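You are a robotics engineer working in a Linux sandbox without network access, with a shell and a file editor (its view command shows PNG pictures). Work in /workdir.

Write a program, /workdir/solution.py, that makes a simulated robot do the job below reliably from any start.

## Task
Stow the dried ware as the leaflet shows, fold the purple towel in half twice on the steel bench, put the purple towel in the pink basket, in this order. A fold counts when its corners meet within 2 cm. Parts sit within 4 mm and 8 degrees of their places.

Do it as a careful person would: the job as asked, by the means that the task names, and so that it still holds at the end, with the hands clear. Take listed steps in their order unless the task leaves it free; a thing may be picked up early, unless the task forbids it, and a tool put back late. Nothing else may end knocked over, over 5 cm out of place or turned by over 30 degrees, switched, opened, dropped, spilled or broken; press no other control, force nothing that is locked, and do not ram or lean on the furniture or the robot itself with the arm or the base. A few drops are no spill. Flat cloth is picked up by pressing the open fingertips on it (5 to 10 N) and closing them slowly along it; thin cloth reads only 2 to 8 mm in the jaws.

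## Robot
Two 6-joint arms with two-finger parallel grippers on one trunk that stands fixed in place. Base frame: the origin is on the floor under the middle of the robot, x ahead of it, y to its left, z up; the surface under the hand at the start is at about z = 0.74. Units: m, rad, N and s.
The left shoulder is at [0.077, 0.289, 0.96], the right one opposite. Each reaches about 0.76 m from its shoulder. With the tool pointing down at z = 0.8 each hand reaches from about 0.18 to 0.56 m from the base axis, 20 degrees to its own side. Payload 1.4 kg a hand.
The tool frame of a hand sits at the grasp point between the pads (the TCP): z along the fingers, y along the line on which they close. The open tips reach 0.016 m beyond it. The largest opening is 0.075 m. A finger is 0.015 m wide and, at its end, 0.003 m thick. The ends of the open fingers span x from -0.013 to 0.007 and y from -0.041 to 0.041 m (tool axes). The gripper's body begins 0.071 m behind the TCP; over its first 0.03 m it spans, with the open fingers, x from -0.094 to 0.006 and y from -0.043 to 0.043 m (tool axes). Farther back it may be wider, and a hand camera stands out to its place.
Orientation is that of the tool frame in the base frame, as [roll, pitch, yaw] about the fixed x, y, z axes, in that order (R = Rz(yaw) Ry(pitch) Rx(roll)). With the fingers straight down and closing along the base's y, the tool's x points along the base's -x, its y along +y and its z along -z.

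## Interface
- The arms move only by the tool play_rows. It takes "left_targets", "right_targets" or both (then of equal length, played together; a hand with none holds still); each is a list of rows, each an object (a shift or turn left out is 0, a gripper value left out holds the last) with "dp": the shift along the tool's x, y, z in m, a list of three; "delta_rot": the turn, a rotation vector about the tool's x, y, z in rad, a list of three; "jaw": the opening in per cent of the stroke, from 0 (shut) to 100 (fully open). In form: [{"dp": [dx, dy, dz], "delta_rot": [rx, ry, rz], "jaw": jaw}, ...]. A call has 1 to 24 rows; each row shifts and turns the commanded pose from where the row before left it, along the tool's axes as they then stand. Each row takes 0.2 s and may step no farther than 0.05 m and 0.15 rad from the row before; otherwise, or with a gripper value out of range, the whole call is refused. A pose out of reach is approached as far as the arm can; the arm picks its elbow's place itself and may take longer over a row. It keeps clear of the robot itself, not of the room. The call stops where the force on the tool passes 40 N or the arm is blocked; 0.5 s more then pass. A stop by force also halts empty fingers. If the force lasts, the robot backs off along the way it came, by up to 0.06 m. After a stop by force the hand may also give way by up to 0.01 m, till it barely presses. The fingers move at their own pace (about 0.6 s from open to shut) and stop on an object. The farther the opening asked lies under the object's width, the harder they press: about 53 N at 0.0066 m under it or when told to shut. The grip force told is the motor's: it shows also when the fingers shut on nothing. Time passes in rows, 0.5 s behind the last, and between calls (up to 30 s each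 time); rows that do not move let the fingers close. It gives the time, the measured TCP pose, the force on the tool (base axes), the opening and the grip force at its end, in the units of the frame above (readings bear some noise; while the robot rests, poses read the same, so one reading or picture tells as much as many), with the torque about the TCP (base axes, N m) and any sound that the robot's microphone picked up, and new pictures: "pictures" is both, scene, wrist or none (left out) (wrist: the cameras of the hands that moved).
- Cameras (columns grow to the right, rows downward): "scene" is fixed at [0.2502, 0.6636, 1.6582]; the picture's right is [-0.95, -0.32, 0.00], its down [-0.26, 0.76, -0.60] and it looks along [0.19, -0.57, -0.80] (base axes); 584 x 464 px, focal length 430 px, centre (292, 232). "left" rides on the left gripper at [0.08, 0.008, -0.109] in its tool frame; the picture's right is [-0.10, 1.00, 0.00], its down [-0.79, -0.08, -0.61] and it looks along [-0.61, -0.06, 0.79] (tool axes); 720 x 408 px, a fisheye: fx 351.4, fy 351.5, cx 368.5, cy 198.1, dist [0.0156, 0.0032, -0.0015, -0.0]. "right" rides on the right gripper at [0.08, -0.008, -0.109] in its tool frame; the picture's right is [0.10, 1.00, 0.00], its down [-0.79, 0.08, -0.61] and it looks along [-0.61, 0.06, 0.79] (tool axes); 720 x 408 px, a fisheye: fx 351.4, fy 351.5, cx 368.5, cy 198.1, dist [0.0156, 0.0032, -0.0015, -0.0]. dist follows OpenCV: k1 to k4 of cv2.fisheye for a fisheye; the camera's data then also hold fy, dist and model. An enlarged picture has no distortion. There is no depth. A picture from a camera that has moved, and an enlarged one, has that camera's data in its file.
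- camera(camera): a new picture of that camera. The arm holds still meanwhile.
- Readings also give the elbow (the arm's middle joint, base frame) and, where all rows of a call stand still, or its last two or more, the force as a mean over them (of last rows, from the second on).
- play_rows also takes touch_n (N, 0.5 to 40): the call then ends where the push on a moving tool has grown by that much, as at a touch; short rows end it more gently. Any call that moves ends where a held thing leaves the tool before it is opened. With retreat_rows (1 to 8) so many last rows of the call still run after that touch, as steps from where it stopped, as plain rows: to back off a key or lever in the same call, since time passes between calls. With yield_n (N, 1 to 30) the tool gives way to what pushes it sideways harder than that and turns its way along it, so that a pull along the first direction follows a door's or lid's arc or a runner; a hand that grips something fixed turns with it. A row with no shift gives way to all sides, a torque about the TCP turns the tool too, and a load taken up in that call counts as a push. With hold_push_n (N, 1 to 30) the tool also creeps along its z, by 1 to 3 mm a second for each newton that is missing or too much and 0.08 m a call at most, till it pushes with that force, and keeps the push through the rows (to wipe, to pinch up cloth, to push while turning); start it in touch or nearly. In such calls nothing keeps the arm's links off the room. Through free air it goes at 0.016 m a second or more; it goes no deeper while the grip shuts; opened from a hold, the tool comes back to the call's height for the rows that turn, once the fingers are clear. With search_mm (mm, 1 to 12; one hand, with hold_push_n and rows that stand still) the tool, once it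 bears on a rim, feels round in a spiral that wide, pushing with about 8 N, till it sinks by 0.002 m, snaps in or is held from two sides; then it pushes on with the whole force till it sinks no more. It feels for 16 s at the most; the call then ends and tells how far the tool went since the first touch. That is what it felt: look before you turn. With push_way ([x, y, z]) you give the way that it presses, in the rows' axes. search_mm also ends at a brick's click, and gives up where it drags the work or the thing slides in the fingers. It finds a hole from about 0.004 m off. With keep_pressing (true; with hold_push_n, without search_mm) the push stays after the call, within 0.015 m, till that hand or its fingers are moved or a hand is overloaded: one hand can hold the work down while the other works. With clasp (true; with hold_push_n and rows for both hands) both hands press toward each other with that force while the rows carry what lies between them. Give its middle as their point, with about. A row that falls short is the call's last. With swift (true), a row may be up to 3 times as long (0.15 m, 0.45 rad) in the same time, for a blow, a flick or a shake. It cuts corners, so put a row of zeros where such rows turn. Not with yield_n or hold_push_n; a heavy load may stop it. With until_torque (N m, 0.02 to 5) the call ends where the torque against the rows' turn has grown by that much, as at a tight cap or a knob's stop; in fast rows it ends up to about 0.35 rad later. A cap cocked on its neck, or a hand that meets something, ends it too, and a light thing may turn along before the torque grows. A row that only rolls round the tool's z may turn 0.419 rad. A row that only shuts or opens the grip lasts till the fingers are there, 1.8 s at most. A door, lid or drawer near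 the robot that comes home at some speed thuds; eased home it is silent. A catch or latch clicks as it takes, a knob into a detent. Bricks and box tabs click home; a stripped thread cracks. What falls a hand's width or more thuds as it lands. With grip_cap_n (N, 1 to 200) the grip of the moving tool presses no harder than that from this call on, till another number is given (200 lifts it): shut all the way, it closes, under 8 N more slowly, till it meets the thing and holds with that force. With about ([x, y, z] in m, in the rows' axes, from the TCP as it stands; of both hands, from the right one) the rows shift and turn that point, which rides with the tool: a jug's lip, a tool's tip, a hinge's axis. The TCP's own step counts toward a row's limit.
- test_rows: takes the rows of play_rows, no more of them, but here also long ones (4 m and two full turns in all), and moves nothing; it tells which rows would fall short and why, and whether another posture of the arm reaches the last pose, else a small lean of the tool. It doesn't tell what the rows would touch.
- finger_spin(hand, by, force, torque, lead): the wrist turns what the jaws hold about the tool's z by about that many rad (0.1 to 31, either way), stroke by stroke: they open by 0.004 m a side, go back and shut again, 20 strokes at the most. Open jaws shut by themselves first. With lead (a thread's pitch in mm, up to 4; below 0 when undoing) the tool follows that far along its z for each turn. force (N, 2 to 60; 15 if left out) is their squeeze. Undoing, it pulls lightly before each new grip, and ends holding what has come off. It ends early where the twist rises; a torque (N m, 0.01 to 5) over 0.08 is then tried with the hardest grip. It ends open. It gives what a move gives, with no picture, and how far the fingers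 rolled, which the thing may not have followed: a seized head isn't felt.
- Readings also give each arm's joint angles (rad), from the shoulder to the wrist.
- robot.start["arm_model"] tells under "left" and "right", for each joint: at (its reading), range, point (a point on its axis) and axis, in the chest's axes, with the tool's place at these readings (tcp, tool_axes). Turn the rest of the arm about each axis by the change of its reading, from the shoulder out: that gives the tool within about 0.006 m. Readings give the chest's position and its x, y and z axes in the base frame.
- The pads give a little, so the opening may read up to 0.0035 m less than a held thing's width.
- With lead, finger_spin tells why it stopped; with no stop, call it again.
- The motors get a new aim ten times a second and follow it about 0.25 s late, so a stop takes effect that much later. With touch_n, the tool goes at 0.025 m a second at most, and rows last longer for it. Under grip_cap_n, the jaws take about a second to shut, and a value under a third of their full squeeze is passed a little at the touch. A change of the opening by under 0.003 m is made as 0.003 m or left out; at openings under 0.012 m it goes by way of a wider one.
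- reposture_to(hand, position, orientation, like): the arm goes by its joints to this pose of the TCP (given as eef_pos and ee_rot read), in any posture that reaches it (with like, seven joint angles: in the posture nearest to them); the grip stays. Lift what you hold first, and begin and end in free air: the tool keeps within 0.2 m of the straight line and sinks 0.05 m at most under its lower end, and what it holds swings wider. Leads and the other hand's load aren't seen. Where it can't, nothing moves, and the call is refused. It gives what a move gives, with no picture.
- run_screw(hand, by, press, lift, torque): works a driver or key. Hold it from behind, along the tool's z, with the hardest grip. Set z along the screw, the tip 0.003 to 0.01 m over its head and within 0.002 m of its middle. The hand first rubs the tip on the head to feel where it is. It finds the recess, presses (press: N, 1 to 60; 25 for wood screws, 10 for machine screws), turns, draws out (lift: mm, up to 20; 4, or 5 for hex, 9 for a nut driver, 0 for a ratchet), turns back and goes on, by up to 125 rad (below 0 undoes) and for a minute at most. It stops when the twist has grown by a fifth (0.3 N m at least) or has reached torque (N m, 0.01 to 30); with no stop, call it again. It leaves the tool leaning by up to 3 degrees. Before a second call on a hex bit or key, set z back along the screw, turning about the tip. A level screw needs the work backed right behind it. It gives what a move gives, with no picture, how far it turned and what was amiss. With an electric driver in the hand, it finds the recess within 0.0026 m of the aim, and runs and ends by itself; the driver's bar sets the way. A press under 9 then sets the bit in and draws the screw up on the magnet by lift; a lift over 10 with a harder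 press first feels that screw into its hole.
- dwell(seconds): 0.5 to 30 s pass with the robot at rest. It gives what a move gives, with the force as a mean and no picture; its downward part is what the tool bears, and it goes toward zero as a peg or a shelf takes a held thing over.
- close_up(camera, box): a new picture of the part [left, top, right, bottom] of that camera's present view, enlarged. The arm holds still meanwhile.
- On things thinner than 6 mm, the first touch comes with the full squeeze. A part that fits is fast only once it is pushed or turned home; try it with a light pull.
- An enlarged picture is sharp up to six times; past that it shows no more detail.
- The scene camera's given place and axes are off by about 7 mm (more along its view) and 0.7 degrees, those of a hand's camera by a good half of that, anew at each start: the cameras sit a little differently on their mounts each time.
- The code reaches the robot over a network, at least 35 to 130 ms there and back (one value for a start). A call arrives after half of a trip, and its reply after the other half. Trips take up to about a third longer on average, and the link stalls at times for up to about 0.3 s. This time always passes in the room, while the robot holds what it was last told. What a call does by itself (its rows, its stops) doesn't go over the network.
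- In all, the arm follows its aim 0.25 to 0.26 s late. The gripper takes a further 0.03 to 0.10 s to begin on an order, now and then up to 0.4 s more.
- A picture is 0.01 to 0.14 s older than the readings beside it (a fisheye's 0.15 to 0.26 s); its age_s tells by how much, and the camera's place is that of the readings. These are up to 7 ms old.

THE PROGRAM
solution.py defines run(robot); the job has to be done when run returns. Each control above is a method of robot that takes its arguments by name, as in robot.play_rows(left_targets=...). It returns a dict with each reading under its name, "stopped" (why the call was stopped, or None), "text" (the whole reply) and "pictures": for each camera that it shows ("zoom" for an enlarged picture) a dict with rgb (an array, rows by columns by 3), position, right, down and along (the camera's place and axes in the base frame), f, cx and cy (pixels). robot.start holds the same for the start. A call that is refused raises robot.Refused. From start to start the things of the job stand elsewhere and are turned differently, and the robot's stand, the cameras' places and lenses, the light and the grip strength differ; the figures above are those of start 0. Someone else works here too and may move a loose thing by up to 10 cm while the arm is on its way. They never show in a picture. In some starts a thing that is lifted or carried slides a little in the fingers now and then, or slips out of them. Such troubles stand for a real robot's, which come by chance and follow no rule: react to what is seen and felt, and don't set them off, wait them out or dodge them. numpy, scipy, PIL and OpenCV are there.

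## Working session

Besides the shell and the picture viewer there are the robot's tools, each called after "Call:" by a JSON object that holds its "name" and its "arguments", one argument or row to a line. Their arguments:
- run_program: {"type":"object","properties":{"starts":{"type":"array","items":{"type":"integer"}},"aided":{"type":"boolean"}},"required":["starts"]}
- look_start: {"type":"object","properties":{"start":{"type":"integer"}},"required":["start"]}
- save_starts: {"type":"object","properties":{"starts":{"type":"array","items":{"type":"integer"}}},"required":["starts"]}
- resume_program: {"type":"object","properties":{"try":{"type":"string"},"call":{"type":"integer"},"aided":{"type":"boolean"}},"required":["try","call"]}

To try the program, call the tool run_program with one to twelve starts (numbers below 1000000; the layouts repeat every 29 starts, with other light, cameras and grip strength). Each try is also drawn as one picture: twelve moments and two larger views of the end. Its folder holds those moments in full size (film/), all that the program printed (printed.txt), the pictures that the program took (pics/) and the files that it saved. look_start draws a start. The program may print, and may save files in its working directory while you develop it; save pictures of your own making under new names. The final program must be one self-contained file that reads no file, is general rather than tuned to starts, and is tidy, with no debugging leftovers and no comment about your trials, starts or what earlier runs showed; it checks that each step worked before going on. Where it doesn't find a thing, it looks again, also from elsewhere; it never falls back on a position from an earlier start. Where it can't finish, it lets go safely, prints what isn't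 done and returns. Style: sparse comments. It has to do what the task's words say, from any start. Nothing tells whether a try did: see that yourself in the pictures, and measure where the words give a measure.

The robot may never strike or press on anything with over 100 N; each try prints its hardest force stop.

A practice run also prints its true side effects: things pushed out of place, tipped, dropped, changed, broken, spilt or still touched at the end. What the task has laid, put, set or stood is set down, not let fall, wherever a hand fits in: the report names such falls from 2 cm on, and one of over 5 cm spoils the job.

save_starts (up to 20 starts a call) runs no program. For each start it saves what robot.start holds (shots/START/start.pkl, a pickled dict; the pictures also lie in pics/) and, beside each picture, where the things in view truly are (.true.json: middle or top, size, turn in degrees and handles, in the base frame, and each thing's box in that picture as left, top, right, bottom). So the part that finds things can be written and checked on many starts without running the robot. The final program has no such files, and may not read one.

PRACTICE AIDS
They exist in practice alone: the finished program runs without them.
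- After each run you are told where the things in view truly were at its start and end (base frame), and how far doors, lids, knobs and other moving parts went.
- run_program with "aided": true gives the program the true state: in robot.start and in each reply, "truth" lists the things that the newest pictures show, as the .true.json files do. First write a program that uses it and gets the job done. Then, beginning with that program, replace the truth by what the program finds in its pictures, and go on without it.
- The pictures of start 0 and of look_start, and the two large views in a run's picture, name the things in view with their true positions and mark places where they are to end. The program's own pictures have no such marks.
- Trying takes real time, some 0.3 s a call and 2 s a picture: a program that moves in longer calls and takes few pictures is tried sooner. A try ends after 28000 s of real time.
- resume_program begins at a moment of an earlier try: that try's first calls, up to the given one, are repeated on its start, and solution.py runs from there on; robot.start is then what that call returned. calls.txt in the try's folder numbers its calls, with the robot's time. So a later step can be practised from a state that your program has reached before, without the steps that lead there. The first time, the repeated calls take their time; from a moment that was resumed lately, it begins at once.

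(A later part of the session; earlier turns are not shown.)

Call:
{"name": "run_program", "arguments": {
  "starts": [242,243,244,245,246,253,256,257,258,259,260,262],
  "aided": false
}}

```text
start 242: the program ran to its end; ended at 938 s after 582 calls; force stops 0; side effects: none; picture: runs/096_start242/film.png
truly, at the start (base frame, m): ware stand middle [0.595, -0.181, 0.881], turned -90.0 degrees; large nesting basin middle [0.422, -0.632, 0.773], turned -90.0 degrees; small nesting basin middle [0.265, -0.495, 0.77], turned -90.0 degrees; blue-rimmed rice bowl middle [0.35, 0.21, 0.771], turned -90.0 degrees; blue-rimmed rice bowl middle [0.239, 0.311, 0.771], turned -90.0 degrees; blue-rimmed rice bowl middle [0.239, 0.109, 0.771], turned -90.0 degrees; blue-rimmed rice bowl middle [0.461, 0.311, 0.771], turned -90.0 degrees; blue-rimmed rice bowl middle [0.461, 0.109, 0.771], turned -90.0 degrees; blue-rimmed rice bowl middle [0.24, -0.668, 0.771], turned -90.0 degrees; short ladle middle [0.579, -0.57, 0.753], turned -90.0 degrees; short ladle middle [0.635, -0.61, 0.753], turned 90.0 degrees; short ladle middle [0.691, -0.57, 0.753], turned -90.0 degrees; purple towel middle [0.312, -0.188, 0.755], its own corners [[0.365, -0.228, 0.741], [0.337, -0.132, 0.741], [0.228, -0.096, 0.742], [0.27, -0.344, 0.745]], 45% lying open; steel bench top [0.57, -0.38, 0.74], turned -90.0 degrees; ware basket top [0.621, 0.184, 0.744], turned -90.0 degrees; blue draining tray middle [0.35, -0.57, 0.745], turned -90.0 degrees
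truly, at the end (base frame, m): ware stand middle [0.595, -0.18, 0.881], turned -90.0 degrees; large nesting basin middle [0.594, -0.056, 0.777], turned 2.0 degrees; small nesting basin middle [0.596, -0.057, 0.778], turned 25.0 degrees; blue-rimmed rice bowl middle [0.596, -0.056, 0.792], turned 160.0 degrees; blue-rimmed rice bowl middle [0.596, -0.056, 0.82], turned 115.0 degrees; blue-rimmed rice bowl middle [0.596, -0.056, 0.811], turned 70.0 degrees; blue-rimmed rice bowl middle [0.596, -0.056, 0.801], turned -154.0 degrees; blue-rimmed rice bowl middle [0.596, -0.056, 0.783], turned -19.0 degrees; blue-rimmed rice bowl middle [0.596, -0.056, 0.83], turned 70.0 degrees; short ladle middle [0.633, -0.193, 0.895], turned 1.0 degrees; short ladle middle [0.637, -0.273, 0.895], turned 5.0 degrees; short ladle middle [0.634, -0.354, 0.895], turned 0.0 degrees; purple towel middle [0.633, 0.186, 0.756], its own corners [[0.564, 0.238, 0.748], [0.565, 0.237, 0.751], [0.568, 0.241, 0.755], [0.566, 0.235, 0.745]], 24% lying open; steel bench top [0.57, -0.38, 0.74], turned -90.0 degrees; ware basket top [0.621, 0.184, 0.744], turned -90.0 degrees; blue draining tray middle [0.351, 0.203, 0.745], turned -90.0 degrees
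Done: the ware is stowed, and the towel lies folded in the basket.

start 243: the program ran to its end; ended at 1088 s after 686 calls; force stops 0; side effects: none; picture: runs/096_start243/film.png
truly, at the start (base frame, m): ware stand middle [0.645, -0.131, 0.881], turned -90.0 degrees; large nesting basin middle [0.472, -0.582, 0.773], turned -90.0 degrees; small nesting basin middle [0.315, -0.445, 0.77], turned -90.0 degrees; blue-rimmed rice bowl middle [0.4, 0.26, 0.771], turned -90.0 degrees; blue-rimmed rice bowl middle [0.289, 0.361, 0.771], turned -90.0 degrees; blue-rimmed rice bowl middle [0.289, 0.159, 0.771], turned -90.0 degrees; blue-rimmed rice bowl middle [0.511, 0.361, 0.771], turned -90.0 degrees; blue-rimmed rice bowl middle [0.511, 0.159, 0.771], turned -90.0 degrees; blue-rimmed rice bowl middle [0.29, -0.618, 0.771], turned -90.0 degrees; short ladle middle [0.629, -0.52, 0.753], turned -90.0 degrees; short ladle middle [0.685, -0.56, 0.753], turned 90.0 degrees; short ladle middle [0.741, -0.52, 0.753], turned -90.0 degrees; purple towel middle [0.362, -0.138, 0.755], its own corners [[0.415, -0.178, 0.741], [0.387, -0.082, 0.741], [0.278, -0.046, 0.742], [0.32, -0.294, 0.745]], 45% lying open; steel bench top [0.62, -0.33, 0.74], turned -90.0 degrees; ware basket top [0.674, 0.225, 0.744], turned -89.0 degrees; blue draining tray middle [0.4, -0.52, 0.745], turned -90.0 degrees
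truly, at the end (base frame, m): ware stand middle [0.645, -0.131, 0.881], turned -90.0 degrees; large nesting basin middle [0.645, -0.006, 0.777], turned 3.0 degrees; small nesting basin middle [0.644, -0.006, 0.778], turned 26.0 degrees; blue-rimmed rice bowl middle [0.646, -0.005, 0.782], turned -112.0 degrees; blue-rimmed rice bowl middle [0.646, -0.005, 0.812], turned 132.0 degrees; blue-rimmed rice bowl middle [0.646, -0.005, 0.801], turned 45.0 degrees; blue-rimmed rice bowl middle [0.646, -0.005, 0.792], turned -112.0 degrees; blue-rimmed rice bowl middle [0.645, -0.006, 0.832], turned -1.0 degrees; blue-rimmed rice bowl middle [0.646, -0.005, 0.821], turned 64.0 degrees; short ladle middle [0.685, -0.143, 0.895], turned 2.0 degrees; short ladle middle [0.684, -0.222, 0.895], turned 2.0 degrees; short ladle middle [0.684, -0.303, 0.895], turned 1.0 degrees; purple towel middle [0.688, 0.232, 0.755], its own corners [[0.615, 0.279, 0.748], [0.611, 0.28, 0.753], [0.616, 0.283, 0.754], [0.62, 0.281, 0.745]], 25% lying open; steel bench top [0.62, -0.33, 0.74], turned -90.0 degrees; ware basket top [0.672, 0.224, 0.744], turned -89.0 degrees; blue draining tray middle [0.4, 0.255, 0.745], turned -90.0 degrees
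Done: the ware is stowed, and the towel lies folded in the basket.

start 244: the program ran to its end; ended at 1002 s after 616 calls; force stops 0; side effects: none; picture: runs/096_start244/film.png
truly, at the start (base frame, m): ware stand middle [0.645, -0.131, 0.881], turned -90.0 degrees; large nesting basin middle [0.472, -0.582, 0.773], turned -90.0 degrees; small nesting basin middle [0.315, -0.445, 0.77], turned -90.0 degrees; blue-rimmed rice bowl middle [0.394, 0.26, 0.771], turned -90.0 degrees; blue-rimmed rice bowl middle [0.282, 0.361, 0.771], turned -90.0 degrees; blue-rimmed rice bowl middle [0.283, 0.159, 0.771], turned -90.0 degrees; blue-rimmed rice bowl middle [0.504, 0.361, 0.771], turned -90.0 degrees; blue-rimmed rice bowl middle [0.505, 0.159, 0.771], turned -90.0 degrees; blue-rimmed rice bowl middle [0.29, -0.618, 0.771], turned -90.0 degrees; short ladle middle [0.629, -0.52, 0.753], turned -90.0 degrees; short ladle middle [0.685, -0.56, 0.753], turned 90.0 degrees; short ladle middle [0.741, -0.52, 0.753], turned -90.0 degrees; purple towel middle [0.362, -0.138, 0.755], its own corners [[0.415, -0.178, 0.741], [0.387, -0.082, 0.741], [0.278, -0.046, 0.742], [0.32, -0.294, 0.745]], 45% lying open; steel bench top [0.62, -0.33, 0.74], turned -90.0 degrees; ware basket top [0.671, 0.234, 0.744], turned -90.0 degrees; blue draining tray middle [0.4, -0.52, 0.745], turned -90.0 degrees
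truly, at the end (base frame, m): ware stand middle [0.645, -0.131, 0.881], turned -90.0 degrees; large nesting basin middle [0.646, -0.006, 0.777], turned 22.0 degrees; small nesting basin middle [0.645, -0.006, 0.778], turned 24.0 degrees; blue-rimmed rice bowl middle [0.645, -0.006, 0.792], turned 156.0 degrees; blue-rimmed rice bowl middle [0.645, -0.006, 0.82], turned 133.0 degrees; blue-rimmed rice bowl middle [0.645, -0.006, 0.811], turned 43.0 degrees; blue-rimmed rice bowl middle [0.645, -0.006, 0.801], turned -159.0 degrees; blue-rimmed rice bowl middle [0.645, -0.006, 0.782], turned -114.0 degrees; blue-rimmed rice bowl middle [0.645, -0.006, 0.83], turned -25.0 degrees; short ladle middle [0.686, -0.143, 0.895], turned 1.0 degrees; short ladle middle [0.685, -0.223, 0.895], turned 1.0 degrees; short ladle middle [0.684, -0.303, 0.895], turned 1.0 degrees; purple towel middle [0.681, 0.236, 0.757], its own corners [[0.607, 0.286, 0.748], [0.609, 0.284, 0.751], [0.615, 0.289, 0.753], [0.614, 0.288, 0.745]], 23% lying open; steel bench top [0.62, -0.33, 0.74], turned -90.0 degrees; ware basket top [0.668, 0.234, 0.744], turned -90.0 degrees; blue draining tray middle [0.394, 0.255, 0.745], turned -90.0 degrees
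Done: the ware is stowed, and the towel lies folded in the basket.

start 245: the program ran to its end; ended at 1039 s after 652 calls; force stops 0; side effects: none; picture: runs/096_start245/film.png
truly, at the start (base frame, m): ware stand middle [0.645, -0.131, 0.881], turned -90.0 degrees; large nesting basin middle [0.472, -0.582, 0.773], turned -90.0 degrees; small nesting basin middle [0.315, -0.445, 0.77], turned -90.0 degrees; blue-rimmed rice bowl middle [0.4, 0.26, 0.771], turned -90.0 degrees; blue-rimmed rice bowl middle [0.289, 0.361, 0.771], turned -90.0 degrees; blue-rimmed rice bowl middle [0.289, 0.159, 0.771], turned -90.0 degrees; blue-rimmed rice bowl middle [0.511, 0.361, 0.771], turned -90.0 degrees; blue-rimmed rice bowl middle [0.511, 0.159, 0.771], turned -90.0 degrees; blue-rimmed rice bowl middle [0.29, -0.618, 0.771], turned -90.0 degrees; short ladle middle [0.629, -0.52, 0.753], turned -90.0 degrees; short ladle middle [0.685, -0.56, 0.753], turned 90.0 degrees; short ladle middle [0.741, -0.52, 0.753], turned -90.0 degrees; purple towel middle [0.362, -0.138, 0.755], its own corners [[0.415, -0.178, 0.741], [0.387, -0.082, 0.741], [0.278, -0.046, 0.742], [0.32, -0.294, 0.745]], 45% lying open; steel bench top [0.62, -0.33, 0.74], turned -90.0 degrees; ware basket top [0.678, 0.228, 0.744], turned -93.0 degrees; blue draining tray middle [0.4, -0.52, 0.745], turned -90.0 degrees
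truly, at the end (base frame, m): ware stand middle [0.645, -0.131, 0.881], turned -90.0 degrees; large nesting basin middle [0.644, -0.006, 0.777], turned 0.0 degrees; small nesting basin middle [0.644, -0.007, 0.778], turned 24.0 degrees; blue-rimmed rice bowl middle [0.646, -0.005, 0.792], turned -132.0 degrees; blue-rimmed rice bowl middle [0.646, -0.005, 0.833], turned 166.0 degrees; blue-rimmed rice bowl middle [0.646, -0.005, 0.801], turned -42.0 degrees; blue-rimmed rice bowl middle [0.646, -0.005, 0.821], turned 157.0 degrees; blue-rimmed rice bowl middle [0.646, -0.005, 0.782], turned -154.0 degrees; blue-rimmed rice bowl middle [0.646, -0.005, 0.812], turned -23.0 degrees; short ladle middle [0.686, -0.142, 0.895], turned 2.0 degrees; short ladle middle [0.684, -0.222, 0.895], turned 0.0 degrees; short ladle middle [0.685, -0.303, 0.895], turned -1.0 degrees; purple towel middle [0.694, 0.23, 0.755], its own corners [[0.621, 0.286, 0.747], [0.625, 0.287, 0.75], [0.626, 0.287, 0.754], [0.635, 0.288, 0.745]], 24% lying open; steel bench top [0.62, -0.33, 0.74], turned -90.0 degrees; ware basket top [0.676, 0.228, 0.744], turned -93.0 degrees; blue draining tray middle [0.4, 0.26, 0.745], turned -90.0 degrees
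Done: the ware is stowed, and the towel lies folded in the basket.

start 246: the program ran to its end; ended at 995 s after 614 calls; force stops 0; side effects: none; picture: runs/096_start246/film.png
truly, at the start (base frame, m): ware stand middle [0.595, -0.181, 0.881], turned -90.0 degrees; large nesting basin middle [0.422, -0.632, 0.773], turned -90.0 degrees; small nesting basin middle [0.265, -0.495, 0.77], turned -90.0 degrees; blue-rimmed rice bowl middle [0.35, 0.21, 0.771], turned -90.0 degrees; blue-rimmed rice bowl middle [0.239, 0.311, 0.771], turned -90.0 degrees; blue-rimmed rice bowl middle [0.239, 0.109, 0.771], turned -90.0 degrees; blue-rimmed rice bowl middle [0.461, 0.311, 0.771], turned -90.0 degrees; blue-rimmed rice bowl middle [0.461, 0.109, 0.771], turned -90.0 degrees; blue-rimmed rice bowl middle [0.24, -0.668, 0.771], turned -90.0 degrees; short ladle middle [0.589, -0.576, 0.753], turned -88.0 degrees; short ladle middle [0.646, -0.615, 0.753], turned 92.0 degrees; short ladle middle [0.701, -0.573, 0.753], turned -88.0 degrees; purple towel middle [0.312, -0.188, 0.755], its own corners [[0.365, -0.228, 0.741], [0.337, -0.132, 0.741], [0.228, -0.096, 0.742], [0.27, -0.344, 0.745]], 45% lying open; steel bench top [0.57, -0.38, 0.74], turned -90.0 degrees; ware basket top [0.622, 0.177, 0.744], turned -90.0 degrees; blue draining tray middle [0.35, 0.21, 0.745], turned -90.0 degrees
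truly, at the end (base frame, m): ware stand middle [0.595, -0.181, 0.881], turned -90.0 degrees; large nesting basin middle [0.594, -0.056, 0.777], turned 2.0 degrees; small nesting basin middle [0.594, -0.056, 0.778], turned 28.0 degrees; blue-rimmed rice bowl middle [0.595, -0.056, 0.792], turned 157.0 degrees; blue-rimmed rice bowl middle [0.595, -0.056, 0.82], turned 89.0 degrees; blue-rimmed rice bowl middle [0.595, -0.056, 0.811], turned 44.0 degrees; blue-rimmed rice bowl middle [0.595, -0.056, 0.801], turned -158.0 degrees; blue-rimmed rice bowl middle [0.595, -0.057, 0.782], turned -46.0 degrees; blue-rimmed rice bowl middle [0.595, -0.056, 0.83], turned 66.0 degrees; short ladle middle [0.636, -0.193, 0.895], turned 2.0 degrees; short ladle middle [0.633, -0.273, 0.895], turned 2.0 degrees; short ladle middle [0.636, -0.353, 0.895], turned -2.0 degrees; purple towel middle [0.636, 0.177, 0.755], its own corners [[0.564, 0.231, 0.748], [0.563, 0.223, 0.753], [0.575, 0.233, 0.754], [0.568, 0.229, 0.745]], 25% lying open; steel bench top [0.57, -0.38, 0.74], turned -90.0 degrees; ware basket top [0.621, 0.177, 0.744], turned -90.0 degrees; blue draining tray middle [0.351, 0.203, 0.745], turned -90.0 degrees
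Done: the ware is stowed, and the towel lies folded in the basket.

start 253: the program ran to its end; ended at 1041 s after 625 calls; force stops 0; side effects: none; picture: runs/096_start253/film.png
truly, at the start (base frame, m): ware stand middle [0.645, -0.131, 0.881], turned -90.0 degrees; large nesting basin middle [0.472, -0.582, 0.773], turned -90.0 degrees; small nesting basin middle [0.315, -0.445, 0.77], turned -90.0 degrees; blue-rimmed rice bowl middle [0.4, 0.26, 0.771], turned -90.0 degrees; blue-rimmed rice bowl middle [0.289, 0.361, 0.771], turned -90.0 degrees; blue-rimmed rice bowl middle [0.289, 0.159, 0.771], turned -90.0 degrees; blue-rimmed rice bowl middle [0.511, 0.361, 0.771], turned -90.0 degrees; blue-rimmed rice bowl middle [0.511, 0.159, 0.771], turned -90.0 degrees; blue-rimmed rice bowl middle [0.29, -0.618, 0.771], turned -90.0 degrees; short ladle middle [0.629, -0.52, 0.753], turned -90.0 degrees; short ladle middle [0.685, -0.56, 0.753], turned 90.0 degrees; short ladle middle [0.741, -0.52, 0.753], turned -90.0 degrees; purple towel middle [0.362, -0.138, 0.755], its own corners [[0.415, -0.178, 0.741], [0.387, -0.082, 0.741], [0.278, -0.046, 0.742], [0.32, -0.294, 0.745]], 45% lying open; ware basket top [0.671, 0.234, 0.744], turned -90.0 degrees; blue draining tray middle [0.4, -0.52, 0.745], turned -90.0 degrees; blue draining tray middle [0.4, 0.26, 0.745], turned -90.0 degrees
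truly, at the end (base frame, m): ware stand middle [0.645, -0.13, 0.881], turned -90.0 degrees; large nesting basin middle [0.645, -0.007, 0.777], turned 1.0 degrees; small nesting basin middle [0.645, -0.006, 0.778], turned 23.0 degrees; blue-rimmed rice bowl middle [0.644, -0.005, 0.792], turned -110.0 degrees; blue-rimmed rice bowl middle [0.644, -0.005, 0.82], turned 138.0 degrees; blue-rimmed rice bowl middle [0.644, -0.005, 0.811], turned 47.0 degrees; blue-rimmed rice bowl middle [0.644, -0.005, 0.801], turned -154.0 degrees; blue-rimmed rice bowl middle [0.644, -0.005, 0.782], turned -110.0 degrees; blue-rimmed rice bowl middle [0.644, -0.005, 0.83], turned 70.0 degrees; short ladle middle [0.687, -0.143, 0.895], turned 5.0 degrees; short ladle middle [0.686, -0.223, 0.895], turned 0.0 degrees; short ladle middle [0.684, -0.303, 0.895], turned 2.0 degrees; purple towel middle [0.68, 0.236, 0.754], its own corners [[0.612, 0.289, 0.748], [0.61, 0.289, 0.751], [0.614, 0.292, 0.754], [0.616, 0.287, 0.745]], 25% lying open; steel bench top [0.62, -0.33, 0.74], turned -90.0 degrees; ware basket top [0.671, 0.234, 0.744], turned -90.0 degrees; blue draining tray middle [0.4, 0.252, 0.745], turned -90.0 degrees
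Done: the ware is stowed, and the towel lies folded in the basket.

start 256: the program ran to its end; ended at 1104 s after 689 calls; force stops 0; side effects: none; picture: runs/096_start256/film.png
truly, at the start (base frame, m): ware stand middle [0.645, -0.08, 0.881], turned -90.0 degrees; large nesting basin middle [0.472, -0.532, 0.773], turned -90.0 degrees; small nesting basin middle [0.315, -0.395, 0.77], turned -90.0 degrees; blue-rimmed rice bowl middle [0.4, 0.31, 0.771], turned -90.0 degrees; blue-rimmed rice bowl middle [0.289, 0.411, 0.771], turned -90.0 degrees; blue-rimmed rice bowl middle [0.289, 0.209, 0.771], turned -90.0 degrees; blue-rimmed rice bowl middle [0.511, 0.411, 0.771], turned -90.0 degrees; blue-rimmed rice bowl middle [0.511, 0.209, 0.771], turned -90.0 degrees; blue-rimmed rice bowl middle [0.29, -0.568, 0.771], turned -90.0 degrees; short ladle middle [0.64, -0.465, 0.753], turned -91.0 degrees; short ladle middle [0.695, -0.506, 0.753], turned 89.0 degrees; short ladle middle [0.752, -0.467, 0.753], turned -91.0 degrees; purple towel middle [0.362, -0.087, 0.755], its own corners [[0.415, -0.127, 0.741], [0.387, -0.031, 0.741], [0.278, 0.004, 0.742], [0.32, -0.244, 0.745]], 45% lying open; steel bench top [0.62, -0.28, 0.74], turned -90.0 degrees; ware basket top [0.678, 0.277, 0.744], turned -89.0 degrees; blue draining tray middle [0.4, -0.47, 0.745], turned -90.0 degrees
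truly, at the end (base frame, m): ware stand middle [0.645, -0.08, 0.881], turned -90.0 degrees; large nesting basin middle [0.645, 0.044, 0.777], turned 25.0 degrees; small nesting basin middle [0.645, 0.043, 0.778], turned 47.0 degrees; blue-rimmed rice bowl middle [0.644, 0.043, 0.792], turned -25.0 degrees; blue-rimmed rice bowl middle [0.644, 0.043, 0.82], turned 154.0 degrees; blue-rimmed rice bowl middle [0.644, 0.043, 0.811], turned 19.0 degrees; blue-rimmed rice bowl middle [0.644, 0.043, 0.801], turned -160.0 degrees; blue-rimmed rice bowl middle [0.644, 0.043, 0.782], turned -115.0 degrees; blue-rimmed rice bowl middle [0.643, 0.042, 0.832], turned 69.0 degrees; short ladle middle [0.685, -0.093, 0.895], turned 1.0 degrees; short ladle middle [0.685, -0.173, 0.895], turned -1.0 degrees; short ladle middle [0.685, -0.252, 0.895], turned 2.0 degrees; purple towel middle [0.69, 0.278, 0.755], its own corners [[0.611, 0.33, 0.748], [0.622, 0.331, 0.751], [0.626, 0.332, 0.755], [0.62, 0.331, 0.745]], 25% lying open; steel bench top [0.62, -0.28, 0.74], turned -90.0 degrees; ware basket top [0.677, 0.276, 0.744], turned -89.0 degrees; blue draining tray middle [0.4, 0.307, 0.745], turned -90.0 degrees
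Done: the ware is stowed, and the towel lies folded in the basket.

start 257: the program ran to its end; ended at 969 s after 588 calls; force stops 0; side effects: none; picture: runs/096_start257/film.png
truly, at the start (base frame, m): ware stand middle [0.645, -0.13, 0.881], turned -90.0 degrees; large nesting basin middle [0.472, -0.582, 0.773], turned -90.0 degrees; small nesting basin middle [0.315, -0.445, 0.77], turned -90.0 degrees; blue-rimmed rice bowl middle [0.4, 0.26, 0.771], turned -90.0 degrees; blue-rimmed rice bowl middle [0.289, 0.361, 0.771], turned -90.0 degrees; blue-rimmed rice bowl middle [0.289, 0.159, 0.771], turned -90.0 degrees; blue-rimmed rice bowl middle [0.511, 0.361, 0.771], turned -90.0 degrees; blue-rimmed rice bowl middle [0.511, 0.159, 0.771], turned -90.0 degrees; blue-rimmed rice bowl middle [0.29, -0.618, 0.771], turned -90.0 degrees; short ladle middle [0.629, -0.519, 0.753], turned -90.0 degrees; short ladle middle [0.685, -0.56, 0.753], turned 90.0 degrees; short ladle middle [0.741, -0.519, 0.753], turned -90.0 degrees; purple towel middle [0.362, -0.137, 0.755], its own corners [[0.415, -0.177, 0.741], [0.387, -0.081, 0.741], [0.278, -0.046, 0.742], [0.32, -0.294, 0.745]], 45% lying open; steel bench top [0.62, -0.33, 0.74], turned -90.0 degrees; ware basket top [0.671, 0.234, 0.744], turned -90.0 degrees; blue draining tray middle [0.4, -0.52, 0.745], turned -90.0 degrees
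truly, at the end (base frame, m): ware stand middle [0.645, -0.13, 0.881], turned -90.0 degrees; large nesting basin middle [0.643, -0.005, 0.777], turned 2.0 degrees; small nesting basin middle [0.644, -0.004, 0.778], turned 24.0 degrees; blue-rimmed rice bowl middle [0.646, -0.004, 0.792], turned -166.0 degrees; blue-rimmed rice bowl middle [0.646, -0.004, 0.823], turned 157.0 degrees; blue-rimmed rice bowl middle [0.646, -0.004, 0.813], turned -23.0 degrees; blue-rimmed rice bowl middle [0.646, -0.004, 0.802], turned -165.0 degrees; blue-rimmed rice bowl middle [0.646, -0.004, 0.783], turned -166.0 degrees; blue-rimmed rice bowl middle [0.646, -0.004, 0.832], turned -23.0 degrees; short ladle middle [0.686, -0.143, 0.895], turned 0.0 degrees; short ladle middle [0.687, -0.223, 0.895], turned 1.0 degrees; short ladle middle [0.685, -0.304, 0.895], turned 2.0 degrees; purple towel middle [0.678, 0.238, 0.753], its own corners [[0.607, 0.293, 0.748], [0.609, 0.292, 0.751], [0.614, 0.295, 0.755], [0.614, 0.292, 0.745]], 26% lying open; steel bench top [0.62, -0.33, 0.74], turned -90.0 degrees; ware basket top [0.671, 0.234, 0.744], turned -90.0 degrees; blue draining tray middle [0.4, 0.256, 0.745], turned -90.0 degrees
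Done: the ware is stowed, and the towel lies folded in the basket.

start 258: the program ran to its end; ended at 999 s after 634 calls; force stops 0; side effects: none; picture: runs/096_start258/film.png
truly, at the start (base frame, m): ware stand middle [0.645, -0.13, 0.881], turned -90.0 degrees; large nesting basin middle [0.472, -0.582, 0.773], turned -90.0 degrees; small nesting basin middle [0.315, -0.445, 0.77], turned -90.0 degrees; blue-rimmed rice bowl middle [0.4, 0.26, 0.771], turned -90.0 degrees; blue-rimmed rice bowl middle [0.289, 0.361, 0.771], turned -90.0 degrees; blue-rimmed rice bowl middle [0.289, 0.159, 0.771], turned -90.0 degrees; blue-rimmed rice bowl middle [0.511, 0.361, 0.771], turned -90.0 degrees; blue-rimmed rice bowl middle [0.511, 0.159, 0.771], turned -90.0 degrees; blue-rimmed rice bowl middle [0.29, -0.618, 0.771], turned -90.0 degrees; short ladle middle [0.629, -0.519, 0.753], turned -90.0 degrees; short ladle middle [0.685, -0.56, 0.753], turned 90.0 degrees; short ladle middle [0.741, -0.519, 0.753], turned -90.0 degrees; purple towel middle [0.362, -0.137, 0.755], its own corners [[0.415, -0.177, 0.741], [0.387, -0.081, 0.741], [0.278, -0.046, 0.742], [0.32, -0.294, 0.745]], 45% lying open; steel bench top [0.62, -0.33, 0.74], turned -90.0 degrees; ware basket top [0.671, 0.234, 0.744], turned -90.0 degrees; blue draining tray middle [0.4, 0.26, 0.745], turned -90.0 degrees
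truly, at the end (base frame, m): ware stand middle [0.645, -0.13, 0.881], turned -90.0 degrees; large nesting basin middle [0.646, -0.006, 0.777], turned 0.0 degrees; small nesting basin middle [0.645, -0.007, 0.778], turned 23.0 degrees; blue-rimmed rice bowl middle [0.644, -0.005, 0.792], turned -113.0 degrees; blue-rimmed rice bowl middle [0.644, -0.005, 0.82], turned 134.0 degrees; blue-rimmed rice bowl middle [0.644, -0.005, 0.811], turned 44.0 degrees; blue-rimmed rice bowl middle [0.644, -0.005, 0.801], turned -158.0 degrees; blue-rimmed rice bowl middle [0.644, -0.005, 0.783], turned -113.0 degrees; blue-rimmed rice bowl middle [0.644, -0.005, 0.83], turned -24.0 degrees; short ladle middle [0.687, -0.142, 0.895], turned 2.0 degrees; short ladle middle [0.687, -0.223, 0.895], turned -2.0 degrees; short ladle middle [0.685, -0.303, 0.895], turned -1.0 degrees; purple towel middle [0.682, 0.237, 0.754], its own corners [[0.61, 0.291, 0.748], [0.619, 0.294, 0.751], [0.62, 0.294, 0.755], [0.619, 0.293, 0.745]], 25% lying open; steel bench top [0.62, -0.33, 0.74], turned -90.0 degrees; ware basket top [0.671, 0.234, 0.744], turned -90.0 degrees; blue draining tray middle [0.4, 0.256, 0.745], turned -90.0 degrees
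Done: the ware is stowed, and the towel lies folded in the basket.

start 259: the program ran to its end; ended at 913 s after 560 calls; force stops 0; side effects: none; picture: runs/096_start259/film.png
truly, at the start (base frame, m): ware stand middle [0.645, -0.131, 0.881], turned -90.0 degrees; large nesting basin middle [0.472, -0.582, 0.773], turned -90.0 degrees; small nesting basin middle [0.315, -0.445, 0.77], turned -90.0 degrees; blue-rimmed rice bowl middle [0.4, 0.26, 0.771], turned -90.0 degrees; blue-rimmed rice bowl middle [0.289, 0.361, 0.771], turned -90.0 degrees; blue-rimmed rice bowl middle [0.289, 0.159, 0.771], turned -90.0 degrees; blue-rimmed rice bowl middle [0.511, 0.361, 0.771], turned -90.0 degrees; blue-rimmed rice bowl middle [0.511, 0.159, 0.771], turned -90.0 degrees; blue-rimmed rice bowl middle [0.29, -0.618, 0.771], turned -90.0 degrees; short ladle middle [0.639, -0.522, 0.753], turned -92.0 degrees; short ladle middle [0.694, -0.565, 0.753], turned 88.0 degrees; short ladle middle [0.751, -0.526, 0.753], turned -92.0 degrees; purple towel middle [0.362, -0.138, 0.755], its own corners [[0.415, -0.178, 0.741], [0.387, -0.082, 0.741], [0.278, -0.046, 0.742], [0.32, -0.294, 0.745]], 45% lying open; steel bench top [0.62, -0.33, 0.74], turned -90.0 degrees; ware basket top [0.683, 0.217, 0.744], turned -85.0 degrees; blue draining tray middle [0.4, -0.52, 0.745], turned -90.0 degrees
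truly, at the end (base frame, m): ware stand middle [0.645, -0.131, 0.881], turned -90.0 degrees; large nesting basin middle [0.645, -0.006, 0.777], turned 3.0 degrees; small nesting basin middle [0.645, -0.005, 0.778], turned 25.0 degrees; blue-rimmed rice bowl middle [0.643, -0.004, 0.792], turned -111.0 degrees; blue-rimmed rice bowl middle [0.643, -0.004, 0.82], turned 137.0 degrees; blue-rimmed rice bowl middle [0.643, -0.004, 0.811], turned 47.0 degrees; blue-rimmed rice bowl middle [0.643, -0.004, 0.801], turned -156.0 degrees; blue-rimmed rice bowl middle [0.643, -0.004, 0.782], turned -111.0 degrees; blue-rimmed rice bowl middle [0.643, -0.004, 0.83], turned 70.0 degrees; short ladle middle [0.684, -0.142, 0.895], turned 3.0 degrees; short ladle middle [0.685, -0.303, 0.895], turned 3.0 degrees; short ladle middle [0.685, -0.223, 0.895], turned 2.0 degrees; purple towel middle [0.693, 0.218, 0.753], its own corners [[0.619, 0.272, 0.748], [0.623, 0.272, 0.751], [0.628, 0.277, 0.756], [0.627, 0.27, 0.745]], 26% lying open; steel bench top [0.62, -0.33, 0.74], turned -90.0 degrees; ware basket top [0.683, 0.217, 0.744], turned -85.0 degrees; blue draining tray middle [0.4, 0.257, 0.745], turned -90.0 degrees
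Done: the ware is stowed, and the towel lies folded in the basket.

start 260: the program ran to its end; ended at 940 s after 585 calls; force stops 0; side effects: none; picture: runs/096_start260/film.png
truly, at the start (base frame, m): ware stand middle [0.645, -0.081, 0.881], turned -90.0 degrees; large nesting basin middle [0.472, -0.532, 0.773], turned -90.0 degrees; small nesting basin middle [0.315, -0.395, 0.77], turned -90.0 degrees; blue-rimmed rice bowl middle [0.4, 0.31, 0.771], turned -90.0 degrees; blue-rimmed rice bowl middle [0.289, 0.411, 0.771], turned -90.0 degrees; blue-rimmed rice bowl middle [0.289, 0.209, 0.771], turned -90.0 degrees; blue-rimmed rice bowl middle [0.511, 0.411, 0.771], turned -90.0 degrees; blue-rimmed rice bowl middle [0.511, 0.209, 0.771], turned -90.0 degrees; blue-rimmed rice bowl middle [0.29, -0.568, 0.771], turned -90.0 degrees; short ladle middle [0.634, -0.47, 0.753], turned -89.0 degrees; short ladle middle [0.691, -0.509, 0.753], turned 91.0 degrees; short ladle middle [0.746, -0.468, 0.753], turned -89.0 degrees; purple towel middle [0.362, -0.088, 0.755], its own corners [[0.415, -0.128, 0.741], [0.387, -0.032, 0.741], [0.278, 0.004, 0.742], [0.32, -0.244, 0.745]], 45% lying open; steel bench top [0.62, -0.28, 0.74], turned -90.0 degrees; ware basket top [0.671, 0.284, 0.744], turned -90.0 degrees; blue draining tray middle [0.4, 0.31, 0.745], turned -90.0 degrees
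truly, at the end (base frame, m): ware stand middle [0.645, -0.08, 0.881], turned -90.0 degrees; large nesting basin middle [0.645, 0.044, 0.777], turned 24.0 degrees; small nesting basin middle [0.644, 0.043, 0.778], turned 25.0 degrees; blue-rimmed rice bowl middle [0.646, 0.043, 0.792], turned -113.0 degrees; blue-rimmed rice bowl middle [0.646, 0.043, 0.82], turned 156.0 degrees; blue-rimmed rice bowl middle [0.646, 0.043, 0.811], turned 22.0 degrees; blue-rimmed rice bowl middle [0.646, 0.043, 0.801], turned -158.0 degrees; blue-rimmed rice bowl middle [0.646, 0.043, 0.782], turned -23.0 degrees; blue-rimmed rice bowl middle [0.646, 0.043, 0.83], turned 67.0 degrees; short ladle middle [0.686, -0.093, 0.895], turned 1.0 degrees; short ladle middle [0.686, -0.173, 0.895], turned -2.0 degrees; short ladle middle [0.687, -0.253, 0.895], turned 2.0 degrees; purple towel middle [0.676, 0.289, 0.755], its own corners [[0.6, 0.334, 0.746], [0.605, 0.336, 0.75], [0.606, 0.335, 0.754], [0.616, 0.339, 0.745]], 26% lying open; steel bench top [0.62, -0.28, 0.74], turned -90.0 degrees; ware basket top [0.67, 0.284, 0.744], turned -90.0 degrees; blue draining tray middle [0.4, 0.309, 0.745], turned -90.0 degrees
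Done: the ware is stowed, and the towel lies folded in the basket.

start 262: the program ran to its end; ended at 927 s after 580 calls; force stops 0; side effects: none; picture: runs/096_start262/film.png
truly, at the start (base frame, m): ware stand middle [0.645, -0.08, 0.881], turned -90.0 degrees; large nesting basin middle [0.472, -0.532, 0.773], turned -90.0 degrees; small nesting basin middle [0.315, -0.395, 0.77], turned -90.0 degrees; blue-rimmed rice bowl middle [0.4, 0.31, 0.771], turned -90.0 degrees; blue-rimmed rice bowl middle [0.289, 0.411, 0.771], turned -90.0 degrees; blue-rimmed rice bowl middle [0.289, 0.209, 0.771], turned -90.0 degrees; blue-rimmed rice bowl middle [0.511, 0.411, 0.771], turned -90.0 degrees; blue-rimmed rice bowl middle [0.511, 0.209, 0.771], turned -90.0 degrees; blue-rimmed rice bowl middle [0.29, -0.568, 0.771], turned -90.0 degrees; short ladle middle [0.629, -0.469, 0.753], turned -90.0 degrees; short ladle middle [0.685, -0.51, 0.753], turned 90.0 degrees; short ladle middle [0.741, -0.469, 0.753], turned -90.0 degrees; purple towel middle [0.362, -0.087, 0.755], its own corners [[0.415, -0.127, 0.741], [0.387, -0.031, 0.741], [0.278, 0.004, 0.742], [0.32, -0.244, 0.745]], 45% lying open; steel bench top [0.62, -0.28, 0.74], turned -90.0 degrees; ware basket top [0.685, 0.273, 0.744], turned -93.0 degrees; blue draining tray middle [0.4, 0.31, 0.745], turned -90.0 degrees
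truly, at the end (base frame, m): ware stand middle [0.645, -0.08, 0.881], turned -90.0 degrees; large nesting basin middle [0.644, 0.044, 0.777], turned 23.0 degrees; small nesting basin middle [0.644, 0.045, 0.778], turned 45.0 degrees; blue-rimmed rice bowl middle [0.647, 0.043, 0.792], turned 157.0 degrees; blue-rimmed rice bowl middle [0.647, 0.043, 0.82], turned 134.0 degrees; blue-rimmed rice bowl middle [0.647, 0.043, 0.811], turned 44.0 degrees; blue-rimmed rice bowl middle [0.647, 0.043, 0.801], turned -158.0 degrees; blue-rimmed rice bowl middle [0.647, 0.043, 0.782], turned -23.0 degrees; blue-rimmed rice bowl middle [0.647, 0.043, 0.83], turned 67.0 degrees; short ladle middle [0.686, -0.093, 0.895], turned -2.0 degrees; short ladle middle [0.686, -0.172, 0.895], turned 6.0 degrees; short ladle middle [0.684, -0.253, 0.895], turned 3.0 degrees; purple towel middle [0.701, 0.274, 0.756], its own corners [[0.627, 0.332, 0.745], [0.633, 0.334, 0.748], [0.634, 0.335, 0.753], [0.654, 0.337, 0.745]], 24% lying open; steel bench top [0.62, -0.28, 0.74], turned -90.0 degrees; ware basket top [0.685, 0.273, 0.744], turned -93.0 degrees; blue draining tray middle [0.4, 0.308, 0.745], turned -90.0 degrees
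Stopped, because the towel does not lie folded within the basket. Not done: folding the towel and putting it in the basket.
```

```bash
cd /workdir; cat t118.py; cat t92.py; ls runs/096_start262 runs/096_start262/pics | tail -40; tail -130 runs/096_start262/calls.txt | cut -c1-170
```

```text
from off import *
ims=[]
for run in sys.argv[1:]:
    P=sorted(glob.glob(f'runs/{run}/pics/*.png'),key=lambda p:int(p.split('/')[-1].split('_')[0])); row=[]
    J=[json.load(open(p[:-4]+'.json')) for p in P]
    for p,j in list(zip(P,J))[-22:]:
        if 'left' not in p: continue
        im=cv2.imread(p); m=purple(im[...,::-1].copy())
        if m.sum()<1500: continue
        ys,xs=np.nonzero(m); cx,cy=int(np.median(xs)),int(np.median(ys)); x0=int(np.clip(cx-110,0,720-220)); y0=int(np.clip(cy-100,0,408-200))
        im=im[y0:y0+200,x0:x0+220][::-1,::-1]; im=cv2.resize(np.ascontiguousarray((255*(im/255.)**.7).astype(np.uint8)),None,fx=1.3,fy=1.3,interpolation=cv2.INTER_CUBIC); cv2.putText(im,run[-3:]+' '+p.split('/')[-1],(30,14),0,.45,(0,255,255),1); row.append(im)
    ims+=row[-15:]
cv2.imwrite('v/a.png',mont(ims,5,1))
import sys,glob,json,numpy as np
d='runs/'+sys.argv[1]; C=[l.split() for l in open(d+'/calls.txt')]; P=sorted(glob.glob(d+'/pics/*.json')); P=[p for p in P if not p.split('/')[-1].startswith('000') and 'true' not in p]
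cams=[c for c in C if c[3]=='camera']; print(len(P),len(cams))
t=0; k=0; line=''
for c in C:
    if c[3]=='camera':
        j=json.load(open(P[k])); n=P[k].split('/')[-1][:5]; k+=1
        line+=' [%s %s %.0f %.0f %.0f]'%(c[0],n[-1],*(np.array(j['position'])*1e3))
        if float(sys.argv[2])<=float(c[1])<=float(sys.argv[3]): print(c[1],line)
        line=''
    else: line+=' %s%.1f'%({'play_rows':'','dwell':'D','reposture_to':'R'}[c[3]],float(c[1])-t)
    t=float(c[1])
532_right.json
532_right.png
545_left.json
545_left.png
546_right.json
546_right.png
549_left.json
549_left.png
550_right.json
550_right.png
565_left.json
565_left.png
566_right.json
566_right.png
568_left.json
568_left.png
571_left.json
571_left.png
585_left.json
585_left.png
592_left.json
592_left.png
593_right.json
593_right.png
595_left.json
595_left.png
598_left.json
598_left.png
600_left.json
600_left.png
602_left.json
602_left.png
618_left.json
618_left.png
620_left.json
620_left.png
630_left.json
630_left.png
632_left.json
632_left.png
451 693.5 s camera
452 696.2 s play_rows
453 696.3 s camera
454 699.6 s play_rows
455 699.7 s camera
456 702.1 s play_rows
457 702.2 s camera
458 705.0 s play_rows
459 705.1 s camera
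460 708.5 s play_rows
461 708.6 s camera
462 710.0 s play_rows
463 713.9 s play_rows
464 714.7 s play_rows
465 717.5 s play_rows
466 717.5 s camera
467 718.0 s camera
468 720.6 s play_rows
469 724.6 s play_rows
470 726.0 s play_rows
471 727.0 s play_rows
472 728.2 s play_rows
473 729.6 s play_rows
474 734.0 s play_rows
475 735.6 s play_rows
476 736.4 s reposture_to
477 737.4 s play_rows
478 741.4 s play_rows
479 741.5 s camera
480 741.8 s camera
481 746.3 s play_rows
482 746.3 s camera
483 746.7 s camera
484 748.4 s play_rows
485 749.4 s play_rows
486 750.4 s play_rows
487 751.6 s play_rows
488 753.0 s play_rows
489 757.2 s play_rows
490 758.8 s play_rows
491 759.6 s reposture_to
492 760.4 s reposture_to
493 762.9 s play_rows
494 765.9 s play_rows
495 770.9 s play_rows
496 771.0 s camera
497 771.1 s camera
498 775.6 s play_rows
499 780.6 s play_rows
500 780.7 s camera
501 780.8 s camera
502 784.3 s play_rows
503 785.3 s play_rows
504 786.3 s play_rows
505 787.3 s play_rows
506 788.5 s play_rows
507 789.9 s play_rows
508 792.5 s play_rows
509 793.5 s play_rows
510 795.0 s play_rows
511 795.9 s reposture_to
512 796.6 s reposture_to
513 797.8 s play_rows
514 800.6 s play_rows
515 800.7 s camera
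516 801.0 s camera
517 804.3 s play_rows
518 804.3 s camera
519 806.8 s play_rows
520 810.6 s play_rows
521 810.7 s camera
522 812.5 s play_rows
523 813.5 s play_rows
524 816.0 s play_rows
525 817.5 s play_rows
526 820.6 s play_rows
527 822.9 s play_rows
528 825.2 s play_rows
529 828.6 s play_rows
530 831.8 s play_rows
531 834.8 s play_rows
532 835.8 s play_rows
533 839.2 s play_rows
534 839.3 s camera
535 842.2 s play_rows
536 844.2 s play_rows
537 845.9 s play_rows
538 847.7 s play_rows
539 848.7 s play_rows
540 852.3 s play_rows
541 852.4 s camera
542 852.8 s camera
543 856.0 s play_rows
544 856.1 s camera
545 858.8 s play_rows
546 861.7 s play_rows
547 861.7 s camera
548 864.0 s play_rows
549 864.1 s camera
550 868.4 s play_rows
551 868.5 s camera
552 870.2 s play_rows
553 871.2 s play_rows
554 874.0 s play_rows
555 875.4 s play_rows
556 878.6 s play_rows
557 881.8 s play_rows
558 886.5 s play_rows
559 890.1 s play_rows
560 895.5 s play_rows
561 896.5 s play_rows
562 898.3 s play_rows
563 899.7 s play_rows
564 901.5 s play_rows
565 906.3 s play_rows
566 906.4 s camera
567 908.7 s play_rows
568 908.7 s camera
569 911.3 s play_rows
570 912.5 s play_rows
571 913.5 s play_rows
572 915.1 s play_rows
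573 916.5 s play_rows
574 917.9 s play_rows
575 918.7 s reposture_to
576 921.5 s play_rows
577 921.6 s camera
578 923.7 s play_rows
579 923.8 s camera
580 926.7 s play_rows
```

View /workdir/runs/096_start262/film.png

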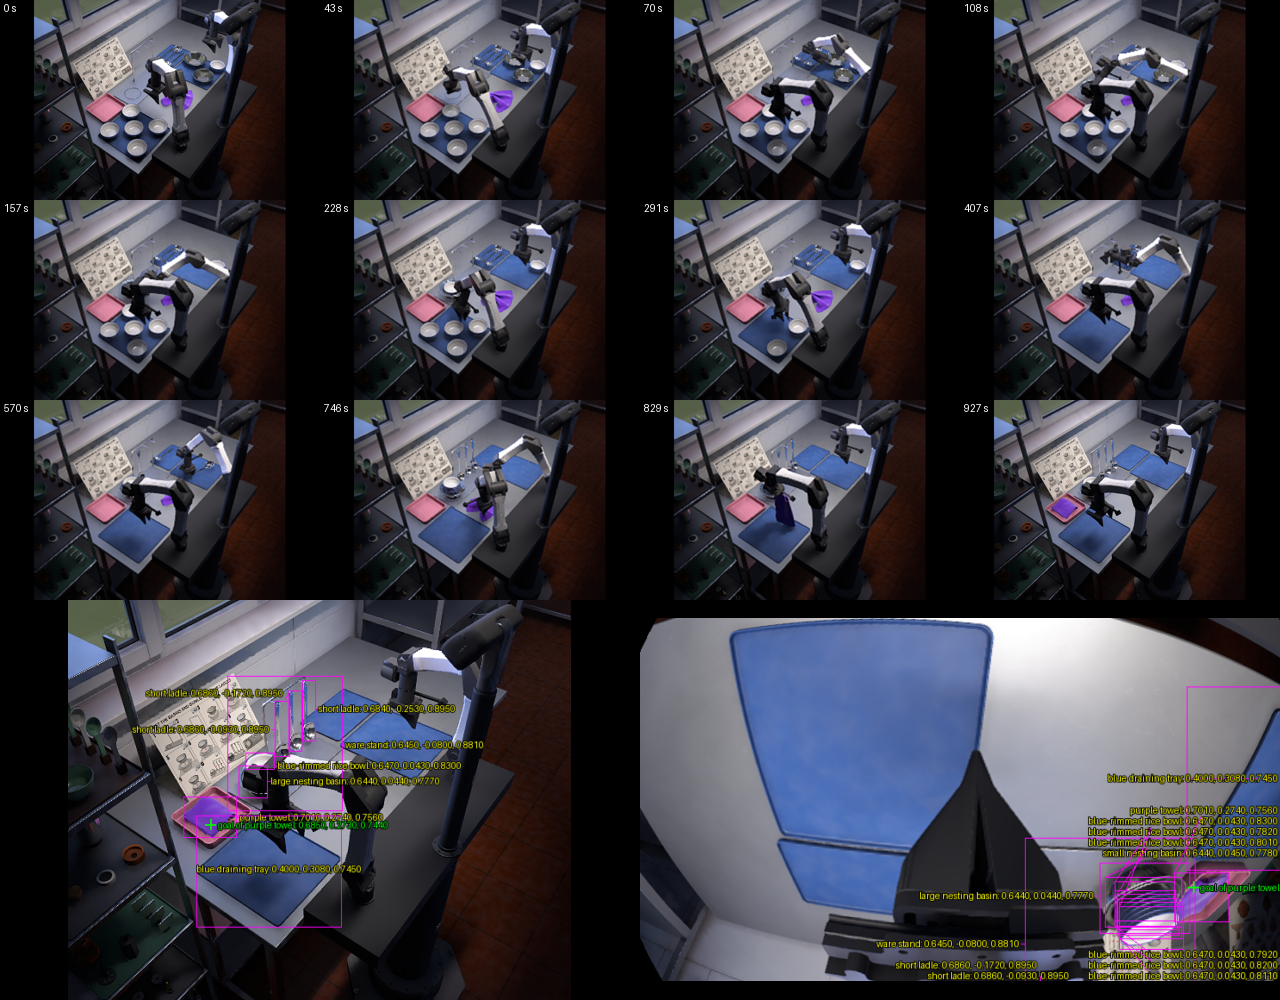

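```bash
cd /workdir && sed -n 400,560p src/g_towel.py
```

```text
            self.carry(path(here, (0.05, 0.255, 28), (-0.015, 0.225, 26), (-0.075, 0.19, 24), (-0.125, 0.14, 22), (reach, 0.1, 20)),
                       True, step=0.015)
            rel('laid', here, self, AHEAD, ASIDE, 'ABCD')
            self.carry(path(here, (-0.1, 0.115, 25), (-0.05, 0.1, 35)), step=0.014, rest=3)
            view = self.room.snap(arm)
            self.room.refit([view], self.tray, (16, 10, 6, 3))
            far, target, middle = self.edges(view, corner[0] - 0.015, corner[0] - 0.035)
            if 0.003 < middle - self.rim < 0.03:
                break
            reach += 0.5 * (self.rim + FREE - middle)
        ahead = 0.8 * np.clip(far - corner[0], 0, 0.025) - 0.0035
        end = vec(held[0] + ahead, target - 0.8 * (corner[1] - held[1]), BENCH + 0.023)
        log('   REL depth %.1f %.1f ahead %.1f' % ((corner[1] - held[1]) * 1e3, (edge - held[1]) * 1e3, ahead * 1e3))
        self.carry(path(end, (-0.03, 0.05, 50), (0, 0.022, 55), (0, 0, 55)), True, step=0.012)
        rel('tips', arm.p + TIP * arm.R[:, 2], self, AHEAD, ASIDE, 'ABCD')
        self.slip_off(arm, ASIDE)
        self.last_seen = end - SIDE / 4 * ASIDE

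    def folds_in(self, shape, made):
        """How many of the folds that were made the outline bears out."""
        _, _, (long, short) = shape.box()
        log('   box', shape.box()[0], round(bearing(shape.box()[1][:, 0])), '%.0f %.0f' % (long * 1e3, short * 1e3), 'fill %.3f' % (shape.area / long / short))
        if shape.area < 0.8 * long * short or short < 0.11:
            return 0
        return 2 if made == 2 and long < 0.175 else 1 if made and abs(long - SIDE) < 0.022 and short < 0.158 else 0

    def basket_in(self, view, place):
        """The basket's middle and the heading of its sides, as a picture shows them; no heading if it is not seen whole."""
        shape = Shape([view], place, pink, BASKET_RIM)
        middle, axes, sides = shape.box()
        facing = (bearing(axes[:, 0]) + 45) % 90 - 45
        ahead = (shape.outline - middle) @ heading(facing)
        log('   basket', middle, facing, sides, shape.sure[ahead > ahead.max() - 0.01].mean())
        if sides[0] > BASKET + 0.035:
            return place, None
        if sides[1] < BASKET - 0.02 or shape.sure[ahead > ahead.max() - 0.01].mean() < 0.7:
            return middle, None
        # The near wall's outside widens the outline; the far rim is true.
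        return middle + heading(facing) * (ahead.max() - BASKET / 2), facing

    def find_basket(self):
        """The basket's middle, the heading of its sides, and two pictures that agree on them."""
        for x, y in product((0.03, -0.15), (0.22, 0.2, 0.05, 0.35)):
            place, seen = self.room.stand.point(x, y, BASKET_RIM - BENCH), []
            with suppress(Again):
                for aside in (0, 15, -15, 8, -8):
                    view = self.view_of(self.body.left, place, aside, 0.4)
                    place, facing = self.basket_in(view, place) if view else (place, None)
                    if facing is None:
                        continue
                    for other, other_view in seen:
                        if dist(place, other) < 0.012:
                            return (place + other) / 2, facing, [other_view, view]
                    seen.append((place, view))
        raise GiveUp("the basket was not found")

    def stow(self, corner, edge, basket, facing):
        """Takes the folded towel by its open end, and lays it in the basket with the spine trailing."""
        arm, way = self.body.left, heading(facing)
        log('CYC before', own(self, -90))
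        held = self.clamp(corner, edge, 4)
        self.carry({arm: [(held + vec(0, y, z), rolled(52)) for y, z in ((-0.01, 0.04), (-0.04, 0.11), (-0.04, 0.17))]}, step=0.015, rest=0)
        log('CYC up    ', own(self, -90), arm.gap)
        origin = at(basket + 0.015 * np.cross(UP, way), BASKET_FLOOR)
        path = lambda *stages: {arm: [(origin + x * way + z * UP, rolled(roll, facing)) for x, z, roll in stages]}
        self.carry(path((-0.2, 0.185, 50)), step=0.025, angle=0.09, rest=3)
        keep('staged', self, [self.room.snap(arm)], None)
        self.carry(path((0.05, 0.185, 50)), step=0.025, rest=4)
        keep('staged', self, [self.room.snap(arm)], None)
        self.carry(path((0.05, 0.135, 50), (0.03, 0.1, 50), (-0.005, 0.055, 46), (-0.033, 0.022, 42), (-0.04, 0.011, 42)), True, step=0.01)
        rel('down', basket, self, way, np.cross(UP, way), 'ABCD')
        self.slip_off(arm, -0.8 * way)
        rel('left', basket, self, way, np.cross(UP, way), 'ABCD')
        log('CYC after ', own(self, facing))

    def in_basket(self):
        """Makes sure that the towel lies folded within the basket; gives its outline and the basket's heading."""
        basket, facing, views = self.find_basket()
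        # The basket's shaded walls can look like the towel's sheen.
        shape = Shape(views, basket, lambda rgb: purple(rgb, 1), BENCH + 0.02, 15)
        keep('final', self, views, shape)
        log('   FINAL', own(self, facing), shape.box()[2], np.abs((shape.outline - basket) @ about(UP, facing))[:, :2].max(0))
        if np.abs((shape.outline - basket) @ about(UP, facing))[:, :2].max() > BASKET / 2 - 0.006 or shape.box()[2][0] > 0.17:
            raise GiveUp("the towel does not lie folded within the basket")
        return shape.outline, facing

    def pat(self, outline, facing):
        """Presses the corners flat, which the pinches have bent up."""
        arm, inward = self.body.left, heading(facing - 45)
        p = at(outline[np.argmin(outline @ inward)], BASKET_FLOOR) + 0.015 * inward
        with suppress(Again):
            R = arm.leaned(*tips(p + 0.05 * UP, tool(facing, 15)), 0.2)[1]
            self.travel(arm, *tips(p + 0.06 * UP, R), 0.85, jaw=0.012, rest=1)
            self.press({arm: (p, R)}, 0.012, 4)
        self.body.shift(arm, 0.06 * UP, step=0.015)
        self.body.anchor([arm])

    def put_down(self):
        """After a mishap: lowers what is in the fingers, and lets go."""
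        arms = [arm for arm in self.body.arms if 0.0008 < arm.gap < 0.015]
        for arm in self.body.arms:
            arm.aim = arm.read_pose()
        if arms:
            with suppress(Again):
                self.carry({arm: [(vec(max(arm.p[0] - 0.7 * (arm.p[2] - BENCH), 0.26), arm.p[1], BENCH + 0.012), arm.R)] for arm in arms})
        with suppress(Again):
            self.let_go([arm for arm in self.body.arms if arm.p[2] < 0.9] or self.body.arms, 0.04, 0.003 * UP)

    def run(self):
        folds = 0
        for _ in range(16):
            try:
                shape = self.see()
                folds = self.folds_in(shape, folds)
                if folds == 2:
                    if end := self.clampable(shape, 4):
                        self.stow(*end[:2], *self.find_basket()[:2])
                        self.pat(*self.in_basket())
                        self.in_basket()
                        return
                elif folds == 1:
                    if end := self.clampable(shape, 2):
                        self.second_fold(*end)
                        folds = 2
                elif hem := self.hem_of(shape):
                    folds = self.first_fold(hem)
                else:
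                    self.slide(shape.middle, vec(self.far - 0.13, self.lane - 0.02, BENCH), 30)
            except Again as why:
                log('   AGAIN', why)
                self.put_down()
        raise GiveUp("the towel could not be folded")
```

```bash
cd /workdir && python3 t118.py 096_start262 && cmp solution.py final_096.py && echo "solution = tested version"; grep -nE "open\(|pickle|truth|imwrite|np\.load|\.save\(" solution.py; grep -c "print(" solution.py
```

```text
solution = tested version
2
```

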